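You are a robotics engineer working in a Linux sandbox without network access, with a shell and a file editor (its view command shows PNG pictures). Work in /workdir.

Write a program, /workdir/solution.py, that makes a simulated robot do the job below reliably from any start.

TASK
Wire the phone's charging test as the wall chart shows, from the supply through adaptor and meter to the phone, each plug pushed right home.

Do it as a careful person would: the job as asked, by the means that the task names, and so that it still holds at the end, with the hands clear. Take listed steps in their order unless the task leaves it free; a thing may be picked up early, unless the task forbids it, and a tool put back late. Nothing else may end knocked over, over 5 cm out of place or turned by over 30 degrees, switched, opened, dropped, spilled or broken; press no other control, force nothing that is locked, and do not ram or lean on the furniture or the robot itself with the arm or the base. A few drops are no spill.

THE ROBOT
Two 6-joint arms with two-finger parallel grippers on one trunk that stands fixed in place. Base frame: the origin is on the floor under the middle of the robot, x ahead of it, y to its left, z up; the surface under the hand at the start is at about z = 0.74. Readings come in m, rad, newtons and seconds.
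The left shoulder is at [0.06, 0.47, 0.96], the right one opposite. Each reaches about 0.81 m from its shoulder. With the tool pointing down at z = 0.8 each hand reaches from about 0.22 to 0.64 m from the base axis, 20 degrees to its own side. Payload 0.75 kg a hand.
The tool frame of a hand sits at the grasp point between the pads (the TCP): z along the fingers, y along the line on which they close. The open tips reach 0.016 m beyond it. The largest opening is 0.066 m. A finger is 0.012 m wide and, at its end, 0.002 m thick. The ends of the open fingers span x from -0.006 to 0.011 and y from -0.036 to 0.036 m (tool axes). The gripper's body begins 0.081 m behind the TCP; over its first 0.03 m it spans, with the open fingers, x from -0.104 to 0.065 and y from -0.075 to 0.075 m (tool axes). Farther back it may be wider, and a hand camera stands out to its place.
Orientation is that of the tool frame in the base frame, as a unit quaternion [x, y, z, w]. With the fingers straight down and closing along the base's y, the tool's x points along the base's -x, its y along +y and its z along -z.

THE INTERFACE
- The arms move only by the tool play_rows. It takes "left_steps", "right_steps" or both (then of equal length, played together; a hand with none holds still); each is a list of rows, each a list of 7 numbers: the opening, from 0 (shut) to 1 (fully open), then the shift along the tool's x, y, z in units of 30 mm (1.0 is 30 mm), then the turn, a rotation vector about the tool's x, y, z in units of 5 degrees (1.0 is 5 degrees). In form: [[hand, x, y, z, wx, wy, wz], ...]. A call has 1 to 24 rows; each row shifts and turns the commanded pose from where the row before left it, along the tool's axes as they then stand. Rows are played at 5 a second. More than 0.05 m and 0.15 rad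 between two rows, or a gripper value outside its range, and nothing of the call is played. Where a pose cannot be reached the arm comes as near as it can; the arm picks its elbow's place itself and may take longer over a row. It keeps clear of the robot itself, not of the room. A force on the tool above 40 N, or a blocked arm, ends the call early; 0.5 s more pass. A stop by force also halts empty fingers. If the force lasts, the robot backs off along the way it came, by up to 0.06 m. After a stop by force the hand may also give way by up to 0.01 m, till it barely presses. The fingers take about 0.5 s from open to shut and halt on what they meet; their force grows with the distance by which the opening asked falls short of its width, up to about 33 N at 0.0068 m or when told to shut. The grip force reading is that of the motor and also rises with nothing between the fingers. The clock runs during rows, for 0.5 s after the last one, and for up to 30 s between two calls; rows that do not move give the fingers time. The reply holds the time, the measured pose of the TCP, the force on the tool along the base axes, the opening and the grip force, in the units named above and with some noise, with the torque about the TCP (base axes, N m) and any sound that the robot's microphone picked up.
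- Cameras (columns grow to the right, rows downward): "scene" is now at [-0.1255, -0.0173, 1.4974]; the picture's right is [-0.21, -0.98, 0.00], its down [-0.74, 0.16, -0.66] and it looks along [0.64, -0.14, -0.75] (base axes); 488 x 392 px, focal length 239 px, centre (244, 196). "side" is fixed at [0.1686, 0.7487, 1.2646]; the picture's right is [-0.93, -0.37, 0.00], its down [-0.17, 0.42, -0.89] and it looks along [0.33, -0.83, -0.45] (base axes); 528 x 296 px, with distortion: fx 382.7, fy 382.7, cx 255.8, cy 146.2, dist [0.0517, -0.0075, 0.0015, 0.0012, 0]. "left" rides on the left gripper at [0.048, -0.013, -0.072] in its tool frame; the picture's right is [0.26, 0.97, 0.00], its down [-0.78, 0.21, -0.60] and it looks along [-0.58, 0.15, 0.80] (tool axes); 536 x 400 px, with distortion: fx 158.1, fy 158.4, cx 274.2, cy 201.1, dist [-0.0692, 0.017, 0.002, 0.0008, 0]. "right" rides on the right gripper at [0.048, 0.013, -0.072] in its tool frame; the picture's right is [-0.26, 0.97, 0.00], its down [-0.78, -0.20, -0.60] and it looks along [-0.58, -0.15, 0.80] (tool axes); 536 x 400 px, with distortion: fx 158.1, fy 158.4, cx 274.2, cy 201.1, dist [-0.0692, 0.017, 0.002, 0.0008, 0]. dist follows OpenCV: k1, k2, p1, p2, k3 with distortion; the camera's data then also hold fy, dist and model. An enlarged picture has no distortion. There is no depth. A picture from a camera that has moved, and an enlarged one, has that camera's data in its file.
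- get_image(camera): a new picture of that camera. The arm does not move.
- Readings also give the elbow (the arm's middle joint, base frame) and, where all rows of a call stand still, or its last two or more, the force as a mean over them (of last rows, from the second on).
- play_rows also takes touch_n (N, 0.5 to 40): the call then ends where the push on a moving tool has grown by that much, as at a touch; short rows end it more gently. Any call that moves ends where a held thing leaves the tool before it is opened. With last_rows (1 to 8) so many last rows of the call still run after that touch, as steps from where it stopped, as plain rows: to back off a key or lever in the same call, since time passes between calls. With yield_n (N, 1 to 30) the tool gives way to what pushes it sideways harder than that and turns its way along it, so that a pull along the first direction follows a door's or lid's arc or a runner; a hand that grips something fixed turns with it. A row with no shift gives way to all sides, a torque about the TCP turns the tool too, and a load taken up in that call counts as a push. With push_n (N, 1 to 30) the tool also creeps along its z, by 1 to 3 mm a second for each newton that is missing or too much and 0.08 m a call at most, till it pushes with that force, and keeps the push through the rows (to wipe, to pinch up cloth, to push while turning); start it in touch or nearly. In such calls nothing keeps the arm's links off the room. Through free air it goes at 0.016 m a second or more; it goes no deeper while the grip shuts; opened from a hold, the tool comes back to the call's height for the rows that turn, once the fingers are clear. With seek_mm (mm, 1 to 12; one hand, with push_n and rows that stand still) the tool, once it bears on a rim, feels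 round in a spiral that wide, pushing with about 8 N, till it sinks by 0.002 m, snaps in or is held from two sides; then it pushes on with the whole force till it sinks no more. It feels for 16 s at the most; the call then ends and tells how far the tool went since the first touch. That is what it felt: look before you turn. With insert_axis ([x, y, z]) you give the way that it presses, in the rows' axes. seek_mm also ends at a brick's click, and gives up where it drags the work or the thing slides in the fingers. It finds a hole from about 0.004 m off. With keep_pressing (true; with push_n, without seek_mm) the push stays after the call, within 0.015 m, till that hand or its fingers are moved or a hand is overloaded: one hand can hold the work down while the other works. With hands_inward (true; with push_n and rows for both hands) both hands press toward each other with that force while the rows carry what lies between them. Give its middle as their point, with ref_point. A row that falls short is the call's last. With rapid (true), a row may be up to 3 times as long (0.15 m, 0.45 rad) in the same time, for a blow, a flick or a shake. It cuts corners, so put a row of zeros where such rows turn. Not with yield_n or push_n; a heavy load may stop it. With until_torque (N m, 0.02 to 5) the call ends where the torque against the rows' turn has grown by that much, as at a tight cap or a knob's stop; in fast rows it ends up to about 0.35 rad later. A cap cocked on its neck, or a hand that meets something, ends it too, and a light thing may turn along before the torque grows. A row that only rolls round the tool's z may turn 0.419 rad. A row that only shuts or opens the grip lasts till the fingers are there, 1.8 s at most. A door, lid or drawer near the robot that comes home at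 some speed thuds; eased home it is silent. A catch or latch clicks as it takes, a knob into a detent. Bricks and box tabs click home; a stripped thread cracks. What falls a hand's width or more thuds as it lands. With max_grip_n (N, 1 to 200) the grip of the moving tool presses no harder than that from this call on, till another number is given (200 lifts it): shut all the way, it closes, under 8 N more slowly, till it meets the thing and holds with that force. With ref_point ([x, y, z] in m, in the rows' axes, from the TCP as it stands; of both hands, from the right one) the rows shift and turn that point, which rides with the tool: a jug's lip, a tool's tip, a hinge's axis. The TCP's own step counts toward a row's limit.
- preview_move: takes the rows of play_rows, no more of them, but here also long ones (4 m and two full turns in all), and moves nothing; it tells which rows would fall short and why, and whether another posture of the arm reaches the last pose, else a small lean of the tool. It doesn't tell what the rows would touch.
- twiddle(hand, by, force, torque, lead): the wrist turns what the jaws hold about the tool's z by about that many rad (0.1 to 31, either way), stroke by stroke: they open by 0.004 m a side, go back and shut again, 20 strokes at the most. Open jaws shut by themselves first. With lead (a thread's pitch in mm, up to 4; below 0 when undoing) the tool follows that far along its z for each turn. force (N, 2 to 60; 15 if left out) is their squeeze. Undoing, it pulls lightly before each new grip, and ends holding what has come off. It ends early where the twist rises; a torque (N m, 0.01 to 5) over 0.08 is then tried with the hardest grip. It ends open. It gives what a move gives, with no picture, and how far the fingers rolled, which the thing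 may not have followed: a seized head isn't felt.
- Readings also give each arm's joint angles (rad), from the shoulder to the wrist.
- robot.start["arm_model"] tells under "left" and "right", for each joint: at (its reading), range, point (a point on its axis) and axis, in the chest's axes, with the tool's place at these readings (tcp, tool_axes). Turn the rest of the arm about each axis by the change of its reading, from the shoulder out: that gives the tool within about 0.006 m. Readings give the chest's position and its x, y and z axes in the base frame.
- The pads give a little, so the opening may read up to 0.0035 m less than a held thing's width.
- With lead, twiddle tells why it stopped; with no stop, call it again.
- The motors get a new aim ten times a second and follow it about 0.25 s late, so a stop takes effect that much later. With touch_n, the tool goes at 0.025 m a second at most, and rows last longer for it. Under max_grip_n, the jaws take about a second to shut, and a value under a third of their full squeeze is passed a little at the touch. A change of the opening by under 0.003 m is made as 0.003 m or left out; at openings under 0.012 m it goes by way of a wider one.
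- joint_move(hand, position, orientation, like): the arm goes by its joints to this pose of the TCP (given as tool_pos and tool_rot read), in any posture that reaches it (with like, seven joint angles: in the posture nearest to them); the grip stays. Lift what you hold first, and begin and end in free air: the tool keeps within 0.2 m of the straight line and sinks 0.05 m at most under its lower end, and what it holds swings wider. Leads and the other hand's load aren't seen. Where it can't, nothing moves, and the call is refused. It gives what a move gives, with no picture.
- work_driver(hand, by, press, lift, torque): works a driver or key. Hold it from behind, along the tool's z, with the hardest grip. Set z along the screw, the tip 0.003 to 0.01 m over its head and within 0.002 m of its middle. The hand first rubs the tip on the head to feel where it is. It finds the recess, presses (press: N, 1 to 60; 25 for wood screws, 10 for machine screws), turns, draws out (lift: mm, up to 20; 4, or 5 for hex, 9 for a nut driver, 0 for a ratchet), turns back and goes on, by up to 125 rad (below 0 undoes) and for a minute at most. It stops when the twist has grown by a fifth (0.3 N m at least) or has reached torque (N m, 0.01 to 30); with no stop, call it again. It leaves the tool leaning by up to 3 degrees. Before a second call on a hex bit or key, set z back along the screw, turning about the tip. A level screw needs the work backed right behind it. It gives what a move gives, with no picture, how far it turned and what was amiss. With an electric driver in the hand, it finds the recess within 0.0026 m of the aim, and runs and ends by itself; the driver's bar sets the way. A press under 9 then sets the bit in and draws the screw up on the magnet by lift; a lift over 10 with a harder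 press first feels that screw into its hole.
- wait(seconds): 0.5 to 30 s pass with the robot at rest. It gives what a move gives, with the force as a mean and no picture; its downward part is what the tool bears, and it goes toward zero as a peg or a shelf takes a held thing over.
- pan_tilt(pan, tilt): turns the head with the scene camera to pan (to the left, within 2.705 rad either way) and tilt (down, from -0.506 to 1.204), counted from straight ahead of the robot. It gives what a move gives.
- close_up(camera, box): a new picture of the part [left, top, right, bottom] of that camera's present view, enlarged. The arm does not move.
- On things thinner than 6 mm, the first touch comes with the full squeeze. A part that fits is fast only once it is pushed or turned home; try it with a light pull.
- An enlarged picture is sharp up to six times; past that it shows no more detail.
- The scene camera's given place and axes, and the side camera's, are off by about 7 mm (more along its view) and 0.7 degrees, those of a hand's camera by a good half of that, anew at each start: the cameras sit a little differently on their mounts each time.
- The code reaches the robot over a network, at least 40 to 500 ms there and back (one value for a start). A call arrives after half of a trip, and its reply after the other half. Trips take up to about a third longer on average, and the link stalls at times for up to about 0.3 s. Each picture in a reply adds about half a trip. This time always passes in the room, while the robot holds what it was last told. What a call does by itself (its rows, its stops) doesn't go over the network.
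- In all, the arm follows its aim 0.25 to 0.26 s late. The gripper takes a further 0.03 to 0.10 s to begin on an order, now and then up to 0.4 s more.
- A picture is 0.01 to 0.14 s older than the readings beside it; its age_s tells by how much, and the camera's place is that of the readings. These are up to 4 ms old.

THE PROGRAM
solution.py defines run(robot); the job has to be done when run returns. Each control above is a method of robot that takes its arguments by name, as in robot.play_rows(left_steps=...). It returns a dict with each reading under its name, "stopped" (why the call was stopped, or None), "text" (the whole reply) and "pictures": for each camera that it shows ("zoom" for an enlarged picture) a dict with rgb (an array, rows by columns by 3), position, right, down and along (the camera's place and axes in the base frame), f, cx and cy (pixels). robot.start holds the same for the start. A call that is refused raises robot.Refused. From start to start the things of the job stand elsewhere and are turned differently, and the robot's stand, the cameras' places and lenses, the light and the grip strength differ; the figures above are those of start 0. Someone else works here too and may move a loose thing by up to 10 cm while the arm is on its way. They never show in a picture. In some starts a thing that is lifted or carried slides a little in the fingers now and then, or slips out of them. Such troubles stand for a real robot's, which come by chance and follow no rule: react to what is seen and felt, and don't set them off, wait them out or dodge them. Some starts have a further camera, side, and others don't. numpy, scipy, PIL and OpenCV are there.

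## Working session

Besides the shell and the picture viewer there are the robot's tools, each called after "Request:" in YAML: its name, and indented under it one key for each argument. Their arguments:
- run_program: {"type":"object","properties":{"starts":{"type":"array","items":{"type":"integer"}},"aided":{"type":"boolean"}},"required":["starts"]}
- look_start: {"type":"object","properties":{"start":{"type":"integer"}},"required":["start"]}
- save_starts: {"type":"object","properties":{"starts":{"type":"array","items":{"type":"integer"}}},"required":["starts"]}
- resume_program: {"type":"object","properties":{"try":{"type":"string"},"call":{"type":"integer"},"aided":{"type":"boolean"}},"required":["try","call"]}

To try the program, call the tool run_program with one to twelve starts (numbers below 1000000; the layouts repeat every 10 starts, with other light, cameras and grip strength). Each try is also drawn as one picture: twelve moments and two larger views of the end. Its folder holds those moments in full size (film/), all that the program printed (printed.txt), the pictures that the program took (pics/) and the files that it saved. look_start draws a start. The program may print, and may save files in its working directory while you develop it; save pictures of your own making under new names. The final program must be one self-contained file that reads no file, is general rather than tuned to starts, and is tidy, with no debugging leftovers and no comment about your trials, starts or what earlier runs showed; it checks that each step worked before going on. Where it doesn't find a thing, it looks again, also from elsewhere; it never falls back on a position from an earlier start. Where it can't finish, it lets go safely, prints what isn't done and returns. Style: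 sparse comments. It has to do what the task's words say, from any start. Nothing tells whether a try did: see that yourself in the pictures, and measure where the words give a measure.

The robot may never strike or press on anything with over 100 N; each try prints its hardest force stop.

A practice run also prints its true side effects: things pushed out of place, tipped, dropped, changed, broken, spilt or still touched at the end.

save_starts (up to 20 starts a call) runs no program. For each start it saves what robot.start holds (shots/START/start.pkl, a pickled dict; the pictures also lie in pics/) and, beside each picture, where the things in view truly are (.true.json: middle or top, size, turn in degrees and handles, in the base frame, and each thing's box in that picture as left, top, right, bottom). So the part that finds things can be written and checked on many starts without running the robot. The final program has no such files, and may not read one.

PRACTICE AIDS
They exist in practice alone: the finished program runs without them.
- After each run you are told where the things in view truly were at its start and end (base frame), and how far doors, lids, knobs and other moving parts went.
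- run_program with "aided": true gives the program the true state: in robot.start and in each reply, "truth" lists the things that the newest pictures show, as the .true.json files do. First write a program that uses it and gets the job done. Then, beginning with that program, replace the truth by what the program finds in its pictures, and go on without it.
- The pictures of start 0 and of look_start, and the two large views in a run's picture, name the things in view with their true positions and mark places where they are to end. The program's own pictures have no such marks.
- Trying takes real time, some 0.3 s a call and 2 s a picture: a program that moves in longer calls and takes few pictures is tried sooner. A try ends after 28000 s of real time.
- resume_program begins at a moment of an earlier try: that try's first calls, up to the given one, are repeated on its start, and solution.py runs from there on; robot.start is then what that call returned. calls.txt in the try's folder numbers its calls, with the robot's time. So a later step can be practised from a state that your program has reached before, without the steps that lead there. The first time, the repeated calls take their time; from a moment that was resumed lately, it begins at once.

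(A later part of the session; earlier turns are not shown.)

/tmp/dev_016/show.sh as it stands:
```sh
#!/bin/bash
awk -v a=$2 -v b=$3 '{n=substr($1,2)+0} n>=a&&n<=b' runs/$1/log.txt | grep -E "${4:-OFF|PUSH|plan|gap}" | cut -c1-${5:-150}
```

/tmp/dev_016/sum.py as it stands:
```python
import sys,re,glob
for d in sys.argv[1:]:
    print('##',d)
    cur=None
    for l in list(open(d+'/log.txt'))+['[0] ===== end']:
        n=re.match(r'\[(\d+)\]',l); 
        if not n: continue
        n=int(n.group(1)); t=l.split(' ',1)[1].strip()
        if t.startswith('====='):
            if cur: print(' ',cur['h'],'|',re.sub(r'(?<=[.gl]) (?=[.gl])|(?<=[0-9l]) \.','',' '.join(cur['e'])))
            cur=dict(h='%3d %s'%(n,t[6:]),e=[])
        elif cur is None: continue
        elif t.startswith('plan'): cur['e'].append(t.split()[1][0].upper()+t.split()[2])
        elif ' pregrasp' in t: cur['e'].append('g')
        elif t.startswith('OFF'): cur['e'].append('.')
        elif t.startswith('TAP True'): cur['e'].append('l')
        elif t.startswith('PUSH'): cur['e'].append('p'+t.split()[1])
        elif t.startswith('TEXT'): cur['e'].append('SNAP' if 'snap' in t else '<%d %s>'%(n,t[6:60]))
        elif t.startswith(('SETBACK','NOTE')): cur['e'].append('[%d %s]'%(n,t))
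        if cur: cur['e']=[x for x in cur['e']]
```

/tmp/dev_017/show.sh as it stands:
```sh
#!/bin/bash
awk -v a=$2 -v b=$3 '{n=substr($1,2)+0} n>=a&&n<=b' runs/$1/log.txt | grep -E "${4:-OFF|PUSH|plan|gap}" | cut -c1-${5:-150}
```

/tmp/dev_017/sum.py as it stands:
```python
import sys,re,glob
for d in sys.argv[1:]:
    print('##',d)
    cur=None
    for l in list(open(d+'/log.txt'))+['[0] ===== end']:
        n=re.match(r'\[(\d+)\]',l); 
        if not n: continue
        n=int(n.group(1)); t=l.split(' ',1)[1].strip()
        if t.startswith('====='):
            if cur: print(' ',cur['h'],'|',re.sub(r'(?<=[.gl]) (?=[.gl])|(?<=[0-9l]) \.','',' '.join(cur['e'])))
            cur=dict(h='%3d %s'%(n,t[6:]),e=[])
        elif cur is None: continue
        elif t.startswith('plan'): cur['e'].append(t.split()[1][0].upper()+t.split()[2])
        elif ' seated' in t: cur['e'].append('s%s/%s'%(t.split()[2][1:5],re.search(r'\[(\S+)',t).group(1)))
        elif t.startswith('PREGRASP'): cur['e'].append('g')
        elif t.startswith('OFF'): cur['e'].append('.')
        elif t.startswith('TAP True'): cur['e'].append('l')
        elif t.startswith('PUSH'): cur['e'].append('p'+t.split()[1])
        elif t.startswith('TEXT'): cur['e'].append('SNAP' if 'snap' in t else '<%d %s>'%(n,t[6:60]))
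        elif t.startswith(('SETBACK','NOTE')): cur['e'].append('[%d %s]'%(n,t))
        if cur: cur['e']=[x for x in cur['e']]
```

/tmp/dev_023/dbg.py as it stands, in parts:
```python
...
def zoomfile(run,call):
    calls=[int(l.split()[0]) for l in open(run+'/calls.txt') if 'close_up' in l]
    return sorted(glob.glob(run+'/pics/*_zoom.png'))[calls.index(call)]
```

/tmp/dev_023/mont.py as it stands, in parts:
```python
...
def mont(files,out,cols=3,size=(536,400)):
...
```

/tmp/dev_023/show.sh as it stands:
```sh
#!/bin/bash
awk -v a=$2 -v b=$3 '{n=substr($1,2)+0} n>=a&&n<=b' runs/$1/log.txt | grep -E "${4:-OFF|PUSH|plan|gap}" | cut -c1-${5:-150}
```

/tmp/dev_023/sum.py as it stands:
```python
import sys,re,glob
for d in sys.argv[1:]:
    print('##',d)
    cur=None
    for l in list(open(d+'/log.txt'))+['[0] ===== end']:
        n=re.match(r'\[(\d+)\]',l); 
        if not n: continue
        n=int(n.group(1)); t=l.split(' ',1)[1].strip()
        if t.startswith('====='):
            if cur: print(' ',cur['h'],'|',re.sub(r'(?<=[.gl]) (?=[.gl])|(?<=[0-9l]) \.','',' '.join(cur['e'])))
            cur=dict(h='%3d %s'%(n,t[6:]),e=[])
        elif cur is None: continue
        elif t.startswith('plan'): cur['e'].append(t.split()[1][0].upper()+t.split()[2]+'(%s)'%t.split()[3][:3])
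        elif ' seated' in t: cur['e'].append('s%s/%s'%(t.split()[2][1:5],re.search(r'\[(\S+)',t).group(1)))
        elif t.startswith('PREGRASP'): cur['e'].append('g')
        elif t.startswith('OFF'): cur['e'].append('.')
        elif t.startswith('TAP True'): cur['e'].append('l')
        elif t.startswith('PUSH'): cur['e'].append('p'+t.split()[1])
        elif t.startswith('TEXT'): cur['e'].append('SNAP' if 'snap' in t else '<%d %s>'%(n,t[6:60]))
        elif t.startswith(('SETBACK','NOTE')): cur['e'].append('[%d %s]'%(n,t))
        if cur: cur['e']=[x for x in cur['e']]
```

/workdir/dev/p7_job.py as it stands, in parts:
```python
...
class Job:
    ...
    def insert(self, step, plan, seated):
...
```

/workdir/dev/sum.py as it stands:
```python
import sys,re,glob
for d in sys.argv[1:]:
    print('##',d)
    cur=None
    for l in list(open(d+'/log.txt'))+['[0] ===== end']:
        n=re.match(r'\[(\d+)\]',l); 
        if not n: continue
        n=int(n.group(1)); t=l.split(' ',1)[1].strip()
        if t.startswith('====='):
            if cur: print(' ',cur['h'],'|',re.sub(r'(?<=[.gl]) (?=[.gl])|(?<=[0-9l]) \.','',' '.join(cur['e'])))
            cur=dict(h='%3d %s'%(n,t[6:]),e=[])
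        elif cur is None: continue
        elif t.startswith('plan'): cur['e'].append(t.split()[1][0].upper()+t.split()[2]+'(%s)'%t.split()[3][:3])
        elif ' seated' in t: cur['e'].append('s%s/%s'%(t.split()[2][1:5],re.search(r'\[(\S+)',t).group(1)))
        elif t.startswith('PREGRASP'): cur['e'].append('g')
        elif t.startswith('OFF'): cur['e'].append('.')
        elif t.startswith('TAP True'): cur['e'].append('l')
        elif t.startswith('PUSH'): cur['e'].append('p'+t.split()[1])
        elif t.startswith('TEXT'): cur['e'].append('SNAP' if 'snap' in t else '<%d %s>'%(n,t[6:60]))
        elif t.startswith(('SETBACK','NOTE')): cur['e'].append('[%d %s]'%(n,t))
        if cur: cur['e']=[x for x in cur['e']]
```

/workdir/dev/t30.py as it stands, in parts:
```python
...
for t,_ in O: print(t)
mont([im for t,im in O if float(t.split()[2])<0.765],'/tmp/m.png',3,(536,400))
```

Request:
run_program:
  starts: [33,34,35,36,37,38,39,40,41,42,43,44]

```text
start 33: the program ran to its end; ended at 774 s after 457 calls; force stops 0; side effects: none; picture: runs/029_start33/film.png
truly, at the start (base frame, m): black lead middle [0.251, 0.127, 0.743]; black test plug middle [0.329, 0.22, 0.745], turned -59.0 degrees; black test plug middle [0.37, 0.152, 0.745], turned -59.0 degrees; red lead middle [0.341, 0.048, 0.744]; red test plug middle [0.443, 0.117, 0.745], turned -75.0 degrees; red test plug middle [0.463, 0.039, 0.745], turned -75.0 degrees; white lead middle [0.27, -0.028, 0.743]; white wide plug middle [0.388, -0.023, 0.745], turned -107.0 degrees; white narrow plug middle [0.364, -0.099, 0.744], turned -108.0 degrees; green lead middle [0.365, -0.314, 0.742]; green wide plug middle [0.473, -0.266, 0.744], turned -86.0 degrees; green narrow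 plug middle [0.479, -0.346, 0.744], turned -86.0 degrees; purple lens cloth middle [0.543, 0.49, 0.754], its own corners [[0.569, 0.524, 0.741], [0.53, 0.604, 0.741], [0.405, 0.5, 0.757], [0.522, 0.439, 0.741]], 44% lying open
truly, at the end (base frame, m): black lead middle [0.411, 0.213, 0.761]; black test plug middle [0.519, 0.293, 0.782], turned -90.0 degrees; black test plug middle [0.519, 0.13, 0.782], turned -90.0 degrees; red lead middle [0.421, 0.132, 0.765]; red test plug middle [0.519, 0.243, 0.782], turned -90.0 degrees; red test plug middle [0.519, 0.083, 0.782], turned -90.0 degrees; white lead middle [0.415, -0.008, 0.761]; white wide plug middle [0.518, 0.028, 0.782], turned -90.0 degrees; white narrow plug middle [0.517, -0.087, 0.782], turned -90.0 degrees; green lead middle [0.411, -0.212, 0.761]; green wide plug middle [0.518, -0.147, 0.782], turned -90.0 degrees; green narrow plug middle [0.517, -0.282, 0.782], turned -90.0 degrees
white wide plug into adaptor OUT: the fingers have not closed on the wide plug
white wide plug into adaptor OUT: the fingers have not closed on the wide plug
white wide plug into adaptor OUT: the left arm is stopped: stopped in row 9 (left hand): the arm was blocked; the commanded pose is now the measured one
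All eight plugs are home.

start 34: the program ran to its end; ended at 549 s after 339 calls; force stops 0; side effects: none; picture: runs/029_start34/film.png
truly, at the start (base frame, m): black lead middle [0.281, 0.27, 0.743]; black test plug middle [0.402, 0.275, 0.745], turned -106.0 degrees; black test plug middle [0.38, 0.199, 0.746], turned -106.0 degrees; red lead middle [0.383, 0.18, 0.743]; red test plug middle [0.494, 0.244, 0.745], turned -110.0 degrees; red test plug middle [0.466, 0.168, 0.745], turned -110.0 degrees; white lead middle [0.327, -0.006, 0.742]; white wide plug middle [0.44, -0.042, 0.744], turned -127.0 degrees; white narrow plug middle [0.391, -0.105, 0.744], turned -127.0 degrees; green lead middle [0.326, -0.286, 0.742]; green wide plug middle [0.441, -0.256, 0.744], turned -95.0 degrees; green narrow plug middle [0.433, -0.336, 0.744], turned -95.0 degrees
truly, at the end (base frame, m): black lead middle [0.424, 0.179, 0.764]; black test plug middle [0.519, 0.292, 0.782], turned -90.0 degrees; black test plug middle [0.519, 0.129, 0.782], turned -90.0 degrees; red lead middle [0.424, 0.141, 0.76]; red test plug middle [0.519, 0.242, 0.782], turned -90.0 degrees; red test plug middle [0.519, 0.083, 0.782], turned -90.0 degrees; white lead middle [0.41, -0.027, 0.761]; white wide plug middle [0.518, 0.028, 0.782], turned -90.0 degrees; white narrow plug middle [0.517, -0.088, 0.782], turned -90.0 degrees; green lead middle [0.411, -0.212, 0.761]; green wide plug middle [0.518, -0.147, 0.782], turned -90.0 degrees; green narrow plug middle [0.517, -0.283, 0.782], turned -90.0 degrees
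All eight plugs are home.

start 35: the program ran to its end; ended at 599 s after 367 calls; force stops 0; side effects: none; picture: runs/029_start35/film.png
truly, at the start (base frame, m): black lead middle [0.254, 0.143, 0.743]; black test plug middle [0.375, 0.16, 0.745], turned -101.0 degrees; black test plug middle [0.359, 0.081, 0.745], turned -101.0 degrees; red lead middle [0.343, 0.041, 0.744]; red test plug middle [0.459, 0.067, 0.745], turned -94.0 degrees; red test plug middle [0.453, -0.013, 0.745], turned -94.0 degrees; white lead middle [0.338, -0.167, 0.743]; white wide plug middle [0.414, -0.075, 0.744], turned -60.0 degrees; white narrow plug middle [0.451, -0.145, 0.744], turned -60.0 degrees; green lead middle [0.386, -0.232, 0.743]; green wide plug middle [0.505, -0.232, 0.744], turned -110.0 degrees; green narrow plug middle [0.477, -0.307, 0.744], turned -110.0 degrees
truly, at the end (base frame, m): black lead middle [0.411, 0.213, 0.761]; black test plug middle [0.519, 0.292, 0.782], turned -90.0 degrees; black test plug middle [0.519, 0.129, 0.782], turned -90.0 degrees; red lead middle [0.411, 0.168, 0.763]; red test plug middle [0.519, 0.242, 0.782], turned -90.0 degrees; red test plug middle [0.519, 0.083, 0.782], turned -91.0 degrees; white lead middle [0.414, -0.052, 0.761]; white wide plug middle [0.518, 0.027, 0.782], turned -90.0 degrees; white narrow plug middle [0.517, -0.087, 0.782], turned -90.0 degrees; green lead middle [0.42, -0.184, 0.763]; green wide plug middle [0.518, -0.148, 0.782], turned -90.0 degrees; green narrow plug middle [0.517, -0.283, 0.782], turned -90.0 degrees
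All eight plugs are home.

start 36: the program ran to its end; ended at 579 s after 344 calls; force stops 0; side effects: none; picture: runs/029_start36/film.png
truly, at the start (base frame, m): black lead middle [0.28, 0.224, 0.743]; black test plug middle [0.354, 0.321, 0.745], turned -56.0 degrees; black test plug middle [0.399, 0.254, 0.745], turned -56.0 degrees; red lead middle [0.292, 0.093, 0.743]; red test plug middle [0.363, 0.191, 0.745], turned -54.0 degrees; red test plug middle [0.41, 0.126, 0.745], turned -58.0 degrees; white lead middle [0.296, -0.015, 0.742]; white wide plug middle [0.377, 0.062, 0.744], turned -63.0 degrees; white narrow plug middle [0.415, 0.005, 0.744], turned -67.0 degrees; green lead middle [0.255, -0.158, 0.742]; green wide plug middle [0.372, -0.182, 0.744], turned -122.0 degrees; green narrow plug middle [0.329, -0.25, 0.744], turned -122.0 degrees; purple lens cloth middle [0.493, 0.54, 0.754], its own corners [[0.519, 0.574, 0.741], [0.48, 0.654, 0.741], [0.355, 0.55, 0.757], [0.472, 0.489, 0.741]], 44% lying open
truly, at the end (base frame, m): black lead middle [0.364, 0.275, 0.795]; black test plug middle [0.469, 0.343, 0.782], turned -90.0 degrees; black test plug middle [0.469, 0.18, 0.782], turned -90.0 degrees; red lead middle [0.36, 0.214, 0.762]; red test plug middle [0.469, 0.293, 0.782], turned -90.0 degrees; red test plug middle [0.469, 0.133, 0.782], turned -90.0 degrees; white lead middle [0.36, 0.024, 0.761]; white wide plug middle [0.467, 0.078, 0.782], turned -90.0 degrees; white narrow plug middle [0.467, -0.037, 0.782], turned -90.0 degrees; green lead middle [0.361, -0.163, 0.761]; green wide plug middle [0.468, -0.097, 0.782], turned -90.0 degrees; green narrow plug middle [0.467, -0.232, 0.782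], turned -90.0 degrees
All eight plugs are home.

start 37: the program ran to its end; ended at 612 s after 372 calls; force stops 0; side effects: none; picture: runs/029_start37/film.png
truly, at the start (base frame, m): black lead middle [0.257, 0.297, 0.743]; black test plug middle [0.358, 0.365, 0.745], turned -75.0 degrees; black test plug middle [0.378, 0.288, 0.745], turned -75.0 degrees; red lead middle [0.361, 0.116, 0.743]; red test plug middle [0.467, 0.176, 0.745], turned -79.0 degrees; red test plug middle [0.482, 0.098, 0.745], turned -79.0 degrees; white lead middle [0.281, 0.061, 0.743]; white wide plug middle [0.392, 0.103, 0.745], turned -89.0 degrees; white narrow plug middle [0.393, 0.023, 0.744], turned -89.0 degrees; green lead middle [0.353, -0.055, 0.742]; green wide plug middle [0.472, -0.061, 0.744], turned -113.0 degrees; green narrow plug middle [0.44, -0.134, 0.744], turned -113.0 degrees; pink polishing cloth middle [0.34, 0.656, 0.758], its own corners [[0.343, 0.575, 0.741], [0.279, 0.669, 0.741], [0.308, 0.767, 0.752], [0.385, 0.603, 0.741]], 38% lying open; purple lens cloth middle [0.543, 0.59, 0.754], its own corners [[0.569, 0.624, 0.741], [0.53, 0.704, 0.741], [0.405, 0.6, 0.757], [0.523, 0.539, 0.741]], 44% lying open
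truly, at the end (base frame, m): black lead middle [0.411, 0.313, 0.761]; black test plug middle [0.519, 0.392, 0.782], turned -90.0 degrees; black test plug middle [0.519, 0.23, 0.782], turned -90.0 degrees; red lead middle [0.411, 0.263, 0.762]; red test plug middle [0.519, 0.342, 0.782], turned -90.0 degrees; red test plug middle [0.519, 0.182, 0.782], turned -90.0 degrees; white lead middle [0.41, 0.073, 0.762]; white wide plug middle [0.518, 0.128, 0.782], turned -90.0 degrees; white narrow plug middle [0.517, 0.013, 0.782], turned -90.0 degrees; green lead middle [0.411, -0.113, 0.761]; green wide plug middle [0.517, -0.048, 0.782], turned -90.0 degrees; green narrow plug middle [0.517, -0.183, 0.782], turned -90.0 degrees
All eight plugs are home.

start 38: the program ran to its end; ended at 603 s after 328 calls; force stops 0; side effects: none; picture: runs/029_start38/film.png
truly, at the start (base frame, m): black lead middle [0.255, 0.072, 0.743]; black test plug middle [0.37, 0.113, 0.745], turned -89.0 degrees; black test plug middle [0.371, 0.033, 0.745], turned -89.0 degrees; red lead middle [0.3, -0.11, 0.743]; red test plug middle [0.389, -0.027, 0.745], turned -64.0 degrees; red test plug middle [0.423, -0.102, 0.746], turned -75.0 degrees; white lead middle [0.29, -0.137, 0.743]; white wide plug middle [0.407, -0.165, 0.744], turned -124.0 degrees; white narrow plug middle [0.36, -0.23, 0.744], turned -123.0 degrees; green lead middle [0.389, -0.458, 0.742]; green wide plug middle [0.474, -0.375, 0.744], turned -65.0 degrees; green narrow plug middle [0.507, -0.448, 0.744], turned -65.0 degrees
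truly, at the end (base frame, m): black lead middle [0.411, 0.113, 0.761]; black test plug middle [0.519, 0.192, 0.782], turned -90.0 degrees; black test plug middle [0.519, 0.03, 0.782], turned -90.0 degrees; red lead middle [0.413, 0.051, 0.761]; red test plug middle [0.519, 0.142, 0.782], turned -90.0 degrees; red test plug middle [0.519, -0.018, 0.782], turned -90.0 degrees; white lead middle [0.424, -0.091, 0.763]; white wide plug middle [0.518, -0.073, 0.782], turned -90.0 degrees; white narrow plug middle [0.517, -0.187, 0.782], turned -90.0 degrees; green lead middle [0.411, -0.312, 0.761]; green wide plug middle [0.518, -0.247, 0.782], turned -90.0 degrees; green narrow plug middle [0.517, -0.382, 0.782], turned -90.0 degrees
All eight plugs are home.

start 39: the program ran to its end; ended at 557 s after 332 calls; force stops 0; side effects: none; picture: runs/029_start39/film.png
truly, at the start (base frame, m): black lead middle [0.293, 0.303, 0.743]; black test plug middle [0.387, 0.381, 0.745], turned -70.0 degrees; black test plug middle [0.415, 0.306, 0.745], turned -70.0 degrees; red lead middle [0.335, 0.111, 0.743]; red test plug middle [0.43, 0.188, 0.745], turned -70.0 degrees; red test plug middle [0.457, 0.113, 0.745], turned -70.0 degrees; white lead middle [0.265, -0.002, 0.742]; white wide plug middle [0.375, 0.041, 0.744], turned -89.0 degrees; white narrow plug middle [0.376, -0.039, 0.744], turned -89.0 degrees; green lead middle [0.341, -0.038, 0.743]; green wide plug middle [0.46, -0.033, 0.744], turned -107.0 degrees; green narrow plug middle [0.435, -0.11, 0.744], turned -107.0 degrees
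truly, at the end (base frame, m): black lead middle [0.411, 0.313, 0.761]; black test plug middle [0.519, 0.393, 0.782], turned -90.0 degrees; black test plug middle [0.519, 0.23, 0.782], turned -90.0 degrees; red lead middle [0.41, 0.264, 0.762]; red test plug middle [0.519, 0.343, 0.782], turned -90.0 degrees; red test plug middle [0.519, 0.183, 0.782], turned -90.0 degrees; white lead middle [0.414, 0.047, 0.762]; white wide plug middle [0.517, 0.128, 0.782], turned -90.0 degrees; white narrow plug middle [0.517, 0.013, 0.782], turned -90.0 degrees; green lead middle [0.418, -0.085, 0.764]; green wide plug middle [0.518, -0.047, 0.782], turned -90.0 degrees; green narrow plug middle [0.517, -0.182, 0.782], turned -90.0 degrees; pink polishing cloth middle [0.339, 0.656, 0.758], its own corners [[0.343, 0.576, 0.741], [0.279, 0.67, 0.741], [0.308, 0.767, 0.752], [0.385, 0.603, 0.741]], 38% lying open
All eight plugs are home.

start 40: the program ran to its end; ended at 685 s after 356 calls; force stops 0; side effects: none; picture: runs/029_start40/film.png
truly, at the start (base frame, m): black lead middle [0.261, 0.118, 0.744]; black test plug middle [0.349, 0.213, 0.745], turned -56.0 degrees; black test plug middle [0.375, 0.131, 0.745], turned -60.0 degrees; red lead middle [0.298, 0.026, 0.744]; red test plug middle [0.423, 0.025, 0.745], turned -107.0 degrees; red test plug middle [0.391, -0.05, 0.745], turned -112.0 degrees; white lead middle [0.33, -0.081, 0.742]; white wide plug middle [0.448, -0.078, 0.744], turned -108.0 degrees; white narrow plug middle [0.423, -0.153, 0.744], turned -108.0 degrees; green lead middle [0.263, -0.268, 0.742]; green wide plug middle [0.367, -0.212, 0.744], turned -82.0 degrees; green narrow plug middle [0.378, -0.292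, 0.744], turned -82.0 degrees
truly, at the end (base frame, m): black lead middle [0.361, 0.161, 0.762]; black test plug middle [0.469, 0.242, 0.782], turned -90.0 degrees; black test plug middle [0.469, 0.08, 0.782], turned -90.0 degrees; red lead middle [0.361, 0.116, 0.762]; red test plug middle [0.469, 0.192, 0.782], turned -90.0 degrees; red test plug middle [0.469, 0.033, 0.782], turned -90.0 degrees; white lead middle [0.36, -0.077, 0.761]; white wide plug middle [0.468, -0.023, 0.782], turned -90.0 degrees; white narrow plug middle [0.467, -0.138, 0.782], turned -90.0 degrees; green lead middle [0.36, -0.262, 0.761]; green wide plug middle [0.468, -0.198, 0.782], turned -90.0 degrees; green narrow plug middle [0.466, -0.332, 0.782], turned -90.0 degrees
All eight plugs are home.

start 41: the program ran to its end; ended at 839 s after 424 calls; force stops 3, the hardest at 40 N; side effects: none; picture: runs/029_start41/film.png
truly, at the start (base frame, m): black lead middle [0.273, 0.124, 0.743]; black test plug middle [0.392, 0.148, 0.745], turned -98.0 degrees; black test plug middle [0.381, 0.069, 0.745], turned -98.0 degrees; red lead middle [0.361, -0.029, 0.743]; red test plug middle [0.464, 0.036, 0.745], turned -76.0 degrees; red test plug middle [0.483, -0.041, 0.745], turned -76.0 degrees; white lead middle [0.325, -0.245, 0.742]; white wide plug middle [0.424, -0.179, 0.744], turned -76.0 degrees; white narrow plug middle [0.443, -0.257, 0.744], turned -76.0 degrees; green lead middle [0.322, -0.383, 0.742]; green wide plug middle [0.43, -0.335, 0.744], turned -85.0 degrees; green narrow plug middle [0.436, -0.414, 0.744], turned -85.0 degrees
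truly, at the end (base frame, m): black lead middle [0.42, 0.126, 0.785]; black test plug middle [0.519, 0.192, 0.782], turned -90.0 degrees; black test plug middle [0.519, 0.03, 0.782], turned -90.0 degrees; red lead middle [0.411, 0.064, 0.762]; red test plug middle [0.519, 0.142, 0.782], turned -90.0 degrees; red test plug middle [0.519, -0.017, 0.782], turned -90.0 degrees; white lead middle [0.41, -0.127, 0.761]; white wide plug middle [0.518, -0.072, 0.782], turned -90.0 degrees; white narrow plug middle [0.517, -0.187, 0.782], turned -90.0 degrees; green lead middle [0.411, -0.312, 0.761]; green wide plug middle [0.518, -0.247, 0.782], turned -90.0 degrees; green narrow plug middle [0.517, -0.382, 0.782], turned -90.0 degrees
red test plug into adaptor +: the right arm is stopped: stopped in row 4 (right hand): the force on the tool passed its limit at 40 N (the readings are from after the stop); the commanded pose is now the measured one
All eight plugs are home.

start 42: the program ran to its end; ended at 571 s after 369 calls; force stops 1, the hardest at 40 N; side effects: none; picture: runs/029_start42/film.png
truly, at the start (base frame, m): black lead middle [0.317, 0.26, 0.743]; black test plug middle [0.417, 0.329, 0.745], turned -74.0 degrees; black test plug middle [0.437, 0.252, 0.745], turned -77.0 degrees; red lead middle [0.319, 0.166, 0.744]; red test plug middle [0.441, 0.178, 0.745], turned -102.0 degrees; red test plug middle [0.42, 0.1, 0.745], turned -108.0 degrees; white lead middle [0.371, 0.062, 0.742]; white wide plug middle [0.489, 0.074, 0.744], turned -103.0 degrees; white narrow plug middle [0.468, -0.003, 0.744], turned -104.0 degrees; green lead middle [0.38, -0.149, 0.742]; green wide plug middle [0.486, -0.098, 0.744],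 turned -84.0 degrees; green narrow plug middle [0.494, -0.177, 0.744], turned -84.0 degrees
truly, at the end (base frame, m): black lead middle [0.411, 0.313, 0.761]; black test plug middle [0.519, 0.392, 0.782], turned -90.0 degrees; black test plug middle [0.519, 0.229, 0.782], turned -90.0 degrees; red lead middle [0.411, 0.264, 0.762]; red test plug middle [0.519, 0.342, 0.782], turned -90.0 degrees; red test plug middle [0.519, 0.182, 0.782], turned -90.0 degrees; white lead middle [0.41, 0.072, 0.761]; white wide plug middle [0.517, 0.128, 0.782], turned -90.0 degrees; white narrow plug middle [0.517, 0.012, 0.782], turned -90.0 degrees; green lead middle [0.411, -0.113, 0.762]; green wide plug middle [0.517, -0.048, 0.782], turned -90.0 degrees; green narrow plug middle [0.517, -0.183, 0.782], turned -90.0 degrees; pink polishing cloth middle [0.34, 0.656, 0.758], its own corners [[0.343, 0.575, 0.741], [0.279, 0.669, 0.741], [0.308, 0.767, 0.752], [0.385, 0.603, 0.741]], 38% lying open
All eight plugs are home.

start 43: the program ran to its end; ended at 714 s after 437 calls; force stops 1, the hardest at 40 N; side effects: none; picture: runs/029_start43/film.png
truly, at the start (base frame, m): black lead middle [0.251, 0.127, 0.743]; black test plug middle [0.329, 0.22, 0.745], turned -59.0 degrees; black test plug middle [0.37, 0.151, 0.745], turned -59.0 degrees; red lead middle [0.341, 0.048, 0.744]; red test plug middle [0.443, 0.116, 0.745], turned -75.0 degrees; red test plug middle [0.463, 0.039, 0.745], turned -75.0 degrees; white lead middle [0.27, -0.028, 0.743]; white wide plug middle [0.388, -0.023, 0.745], turned -107.0 degrees; white narrow plug middle [0.364, -0.099, 0.744], turned -108.0 degrees; green lead middle [0.365, -0.315, 0.742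]; green wide plug middle [0.473, -0.266, 0.744], turned -86.0 degrees; green narrow plug middle [0.478, -0.346, 0.744], turned -86.0 degrees
truly, at the end (base frame, m): black lead middle [0.411, 0.213, 0.761]; black test plug middle [0.519, 0.293, 0.782], turned -90.0 degrees; black test plug middle [0.519, 0.13, 0.782], turned -90.0 degrees; red lead middle [0.428, 0.122, 0.765]; red test plug middle [0.519, 0.242, 0.782], turned -90.0 degrees; red test plug middle [0.519, 0.083, 0.782], turned -90.0 degrees; white lead middle [0.419, -0.002, 0.761]; white wide plug middle [0.518, 0.028, 0.782], turned -90.0 degrees; white narrow plug middle [0.517, -0.088, 0.782], turned -90.0 degrees; green lead middle [0.411, -0.213, 0.761]; green wide plug middle [0.518, -0.148, 0.782], turned -90.0 degrees; green narrow plug middle [0.517, -0.282, 0.782], turned -90.0 degrees
the left arm is stopped: stopped in row 4 (left hand): the force on the tool passed its limit at 40 N (the readings are from after the stop); the commanded pose is now the measured one
white wide plug into adaptor OUT: the left arm is stopped: stopped in row 10 (left hand): the arm was blocked; the commanded pose is now the measured one
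All eight plugs are home.

start 44: the program ran to its end; ended at 604 s after 338 calls; force stops 0; side effects: none; picture: runs/029_start44/film.png
truly, at the start (base frame, m): black lead middle [0.281, 0.27, 0.743]; black test plug middle [0.402, 0.275, 0.745], turned -106.0 degrees; black test plug middle [0.38, 0.199, 0.746], turned -106.0 degrees; red lead middle [0.383, 0.18, 0.743]; red test plug middle [0.494, 0.244, 0.745], turned -110.0 degrees; red test plug middle [0.466, 0.168, 0.745], turned -110.0 degrees; white lead middle [0.327, -0.006, 0.742]; white wide plug middle [0.44, -0.042, 0.744], turned -127.0 degrees; white narrow plug middle [0.391, -0.105, 0.744], turned -127.0 degrees; green lead middle [0.326, -0.286, 0.742]; green wide plug middle [0.441, -0.256, 0.744], turned -95.0 degrees; green narrow plug middle [0.433, -0.336, 0.744], turned -95.0 degrees
truly, at the end (base frame, m): black lead middle [0.422, 0.18, 0.764]; black test plug middle [0.519, 0.292, 0.782], turned -90.0 degrees; black test plug middle [0.519, 0.129, 0.782], turned -90.0 degrees; red lead middle [0.421, 0.145, 0.761]; red test plug middle [0.519, 0.242, 0.782], turned -90.0 degrees; red test plug middle [0.519, 0.083, 0.782], turned -90.0 degrees; white lead middle [0.41, -0.027, 0.761]; white wide plug middle [0.518, 0.027, 0.782], turned -90.0 degrees; white narrow plug middle [0.517, -0.087, 0.782], turned -90.0 degrees; green lead middle [0.411, -0.212, 0.761]; green wide plug middle [0.518, -0.147, 0.782], turned -90.0 degrees; green narrow plug middle [0.517, -0.282, 0.782], turned -90.0 degrees
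All eight plugs are home.
```

```bash
cd /workdir; cat > dev/odd.sh <<'EOF'
#!/bin/bash
# only the steps that were not plain
python3 dev/sum.py "$@" | grep -vE '^ +[0-9]+ (black|red|white|green) [^|]*\| [LR][0-9]+/-?[0-9]+\([0-9.]+\) g+\.{4,5}(l\.)+( p8(l\.)+)* p8 p11( p14)?( p17)?( p20)?( SNAP \.)? p13 s0\.[789][0-9]*/(-0\.[0-7]|[01]\.)[0-9]*$' | grep -vE 'check \|( s0\.[789][0-9]*/(-0\.[0-7]|[01]\.)[0-9]*){8}$' | cut -c1-330
EOF
chmod +x dev/odd.sh; dev/odd.sh runs/029*
```

```text
## runs/029_start33
   55 black test adaptor - | L40/0(0.5) g....l. p8 p11 p14 SNAP . p13 s0.90/-1.26
   94 black test adaptor - | L35/0(0.1) gg. p8 s0.87/-0.457
  198 white wide adaptor OUT | L40/15(2.1) g [214 SETBACK the fingers have not closed on the wide plug] s0.41/-6.0
  215 white wide adaptor OUT | L35/15(3.1) g [231 SETBACK the fingers have not closed on the wide plug] s0.42/-6.1
  232 white wide adaptor OUT | Lshift-white-cord(1.5) g <250 stopped in row 9 (left hand): the arm was blocked; the> [254 SETBACK the left arm is stopped: stopped in row 9 (left hand): the arm was blocked; the commanded pose is now the measured one] s0.39/-5.9
  412 check | s0.91/0.269 s0.86/-0.118 s0.86/0.475 s0.93/-1.66 s0.94/-0.163 s0.83/-0.062 s0.90/-0.163 s0.81/0.222
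  420 red test adaptor + | L35/0(0.3) g. p8 p11 p14 p17 p13 s0.89/-0.693
## runs/029_start34
## runs/029_start35
  264 green wide meter OUT | R40/30(0.8) g....l. p8 p11 p14 p17 p20l.l. p8 p11 p14 p17 SNAP . p13 s0.91/-0.142
## runs/029_start36
## runs/029_start37
   98 red test supply + | L45/0(0.5) g....l. p8 p11 p14 p17 p20 s0.91/-5.0
  139 red test supply + | L45/0(0.3) ggg. p8 p11 SNAP . p13 s0.87/0.110
## runs/029_start38
## runs/029_start39
## runs/029_start40
  218 white narrow meter IN | R40/0(0.1) g....l. p8 p11 p14 p17 p20l. p8 p11 p14 SNAP . p13 s0.84/-0.166
## runs/029_start41
  137 red test adaptor + | R40/15(1.2) g....l. p8 p11 p14 p17 p20 <171 stopped in row 3 (right hand): the force on the tool p> .l.l.l.l.l. p8 p11 p14 p17 p20 <195 stopped in row 4 (right hand): the force on the tool p> <196 stopped in row 4 (right hand): the force on the tool p> [200 SETBACK the right arm is stopped: stopped in 
  201 red test adaptor + | R45/0(1.4) gg. p8 p11 SNAP . p13 s0.88/1.23
  283 white narrow meter IN | R40/0(0.1) g....l. p8 p11l. p8 p11l. p8 p11l. p8 p11 p14 SNAP . p13 s0.76/0.187
  384 green narrow phone IN | R45/0(0.4) g....l. p8 SNAP . p13 s0.82/1.38
## runs/029_start42
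  220 white narrow meter IN | L40/0(1.2) g....l. p8 p11l.l. p8 p11 SNAP . p13 s0.85/0.062
  265 green wide meter OUT | R40/0(0.5) g....l. p8 p11 p14 <295 stopped in row 2 (right hand): the force on the tool p> . s0.91/-3.13
  302 green wide meter OUT | R35/0(0.6) g. p8 SNAP . p13 s0.93/-0.092
## runs/029_start43
  178 white wide adaptor OUT | L40/15(2.1) g <195 stopped in row 10 (left hand): the arm was blocked; th> <198 stopped in row 4 (left hand): the force on the tool pa> [203 SETBACK the left arm is stopped: stopped in row 10 (left hand): the arm was blocked; the commanded pose is now the measured one] s0.41/-5.7
  242 white narrow meter IN | R40/15(1.0) gg....l. p8 p11l. p8 p11l. p8 p11 p14 SNAP . p13 s0.87/0.116
  296 green wide meter OUT | R40/0(0.3) gg....l. p8 p11 p14 p17 p20l.l. p8 p11 p14 p17 p13 s0.91/-0.264
  392 check | s0.93/0.169 s0.92/-0.426 s0.88/0.264 s0.92/-1.25 s0.94/0.064 s0.86/0.280 s0.93/-0.270 s0.84/0.320
  400 red test adaptor + | L35/0(0.3) g. p8 p11 p14 p17 p13 s0.89/-0.099
## runs/029_start44
```

```bash
cd /workdir; dev/show.sh 029_start33 198 256 'plan|beside|gap|TEXT|SETB|settle|sight|PREG' 190; dev/show.sh 029_start43 178 205 'plan|beside|gap|TEXT|SETB|settle|sight|PREG|held' 190; python3 - <<'EOF'
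import sys; sys.path.insert(0,'dev')
from dbg import *
ims=[]
for R,rs in (('runs/029_start33',((200,210),(216,226),(234,246))),('runs/029_start43',((180,190),(190,196)))):
    calls=[int(l.split()[0]) for l in open(R+'/calls.txt') if 'close_up' in l]
    for a,b in rs:
        n=[n for n in calls if a<n<b][-1]; im=cv2.imread(zoomfile(R,n)); im=(255*(im/255.)**0.7).astype(np.uint8); cv2.putText(im,R[-2:]+' %d'%n,(3,20),0,0.7,(255,255,255),2); ims.append(im)
ims.append(cv2.imread(sorted(glob.glob('runs/029_start33/t02*.jpg'))[0]))
mont(ims,'/tmp/m.png',3,(536,400))
EOF
```

```text
[200] beside red 45.9
[200] plan left 40/15 2.12 [0.92 0.78 1.64 -1.28 0.45 1.92] [0.92 0.99 1.02 -0.77 0.86 1.52]
[204] #109 sight (0.915 133) [-14.6 -2.8 17.2] [6.8 0.7 0.5] []
[207] #110 sight (0.854 130) [-1.58 2.19 -1.76] [0.469 -0.398 -0.098] []
[207] PREGRASP [2.9 -0.4 16.1] [-0.630 0.469 0.390]
[208] settle 0.0417 [0.90 -2.20 3.00]
[210] gap 1.2 [0.90 -0.70 -0.20]
[214] SETBACK the fingers have not closed on the wide plug
[217] beside red 13.9
[217] beside red 13.9
[217] plan left 35/15 3.19 [0.91 0.75 1.65 -1.06 0.36 1.60] [0.90 1.00 0.97 -0.62 0.89 1.39]
[221] #114 sight (0.912 132) [-7.8 -2.4 3.4] [13.2 12.0 -0.0] []
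[224] #115 sight (0.859 132) [-1.27 0.39 -1.89] [2.89 -0.57 0.17] []
[224] PREGRASP [1.7 2.2 17.3] [-2.64 0.56 -0.10]
[225] settle 1.29 [-0.9 2.7 7.5]
[227] gap 0 [3.1 -4.4 0.0]
[231] SETBACK the fingers have not closed on the wide plug
[234] beside red 33
[234] plan left shift-white-cord 1.52 [0.94 -0.00 0.34] 0 [0.87 0.67 1.72 -0.36 0.42 -2.25] [1.08 0.90 1.24 -0.38 0.80 -1.82] [0.424 0.092 0.742] -24 [0.396 -0.009 0.742] -7.53
[238] #119 sight (0.987 80) [0.8 -5.2 19.8] [4.1 1.6 -9.7] [-0.124]
[241] #120 sight (0.981 80) [-0.5 -0.9 -4.5] [3.9 -0.0 0.6] [-0.325]
[241] PREGRASP [-0.7 2.0 18.8] [-0.015 0.156 -0.276]
[242] settle -0.154 [-5.9 7.0 3.4]
[243] settle 0.443 [1.00 -1.20 2.30]
[244] settle -0.0901 [1.4 -2.4 3.7]
[245] settle 1.61 [-6.7 8.7 3.1]
[247] gap 2.5 [3.20 -3.20 0.20]
[250] TEXT (stopped in row 9 (left hand): the arm was blocked; the commanded pose is now the measured one)
[254] SETBACK the left arm is stopped: stopped in row 9 (left hand): the arm was blocked; the commanded pose is now the measured one
[180] beside red 53
[180] plan left 40/15 2.14 [0.93 0.79 1.62 -1.23 0.46 1.90] [0.92 0.99 1.02 -0.75 0.86 1.51]
[184] #103 sight (0.873 134) [-14.5 -1.5 16.2] [7.3 4.8 -0.2] []
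[187] #104 sight (0.85 130) [-1.73 0.63 -0.82] [0.288 0.031 0.158] []
[187] PREGRASP [2.1 0.0 16.3] [-0.324 -0.081 -0.155]
[188] settle 0.228 [2.50 -2.80 2.80]
[190] gap 16.3 [-1.00 1.10 0.00]
[192] #105 held (0.528 118) [-2.24 -0.09 -0.95] [2.14 3.29 -0.04]
[195] TEXT (stopped in row 10 (left hand): the arm was blocked; the commanded pose is now the measured one)
[198] TEXT (stopped in row 4 (left hand): the force on the tool passed its limit at 40 N (the readings are from after the stop); the commanded pose is now the measured one)
[203] SETBACK the left arm is stopped: stopped in row 10 (left hand): the arm was blocked; the commanded pose is now the measured one
```

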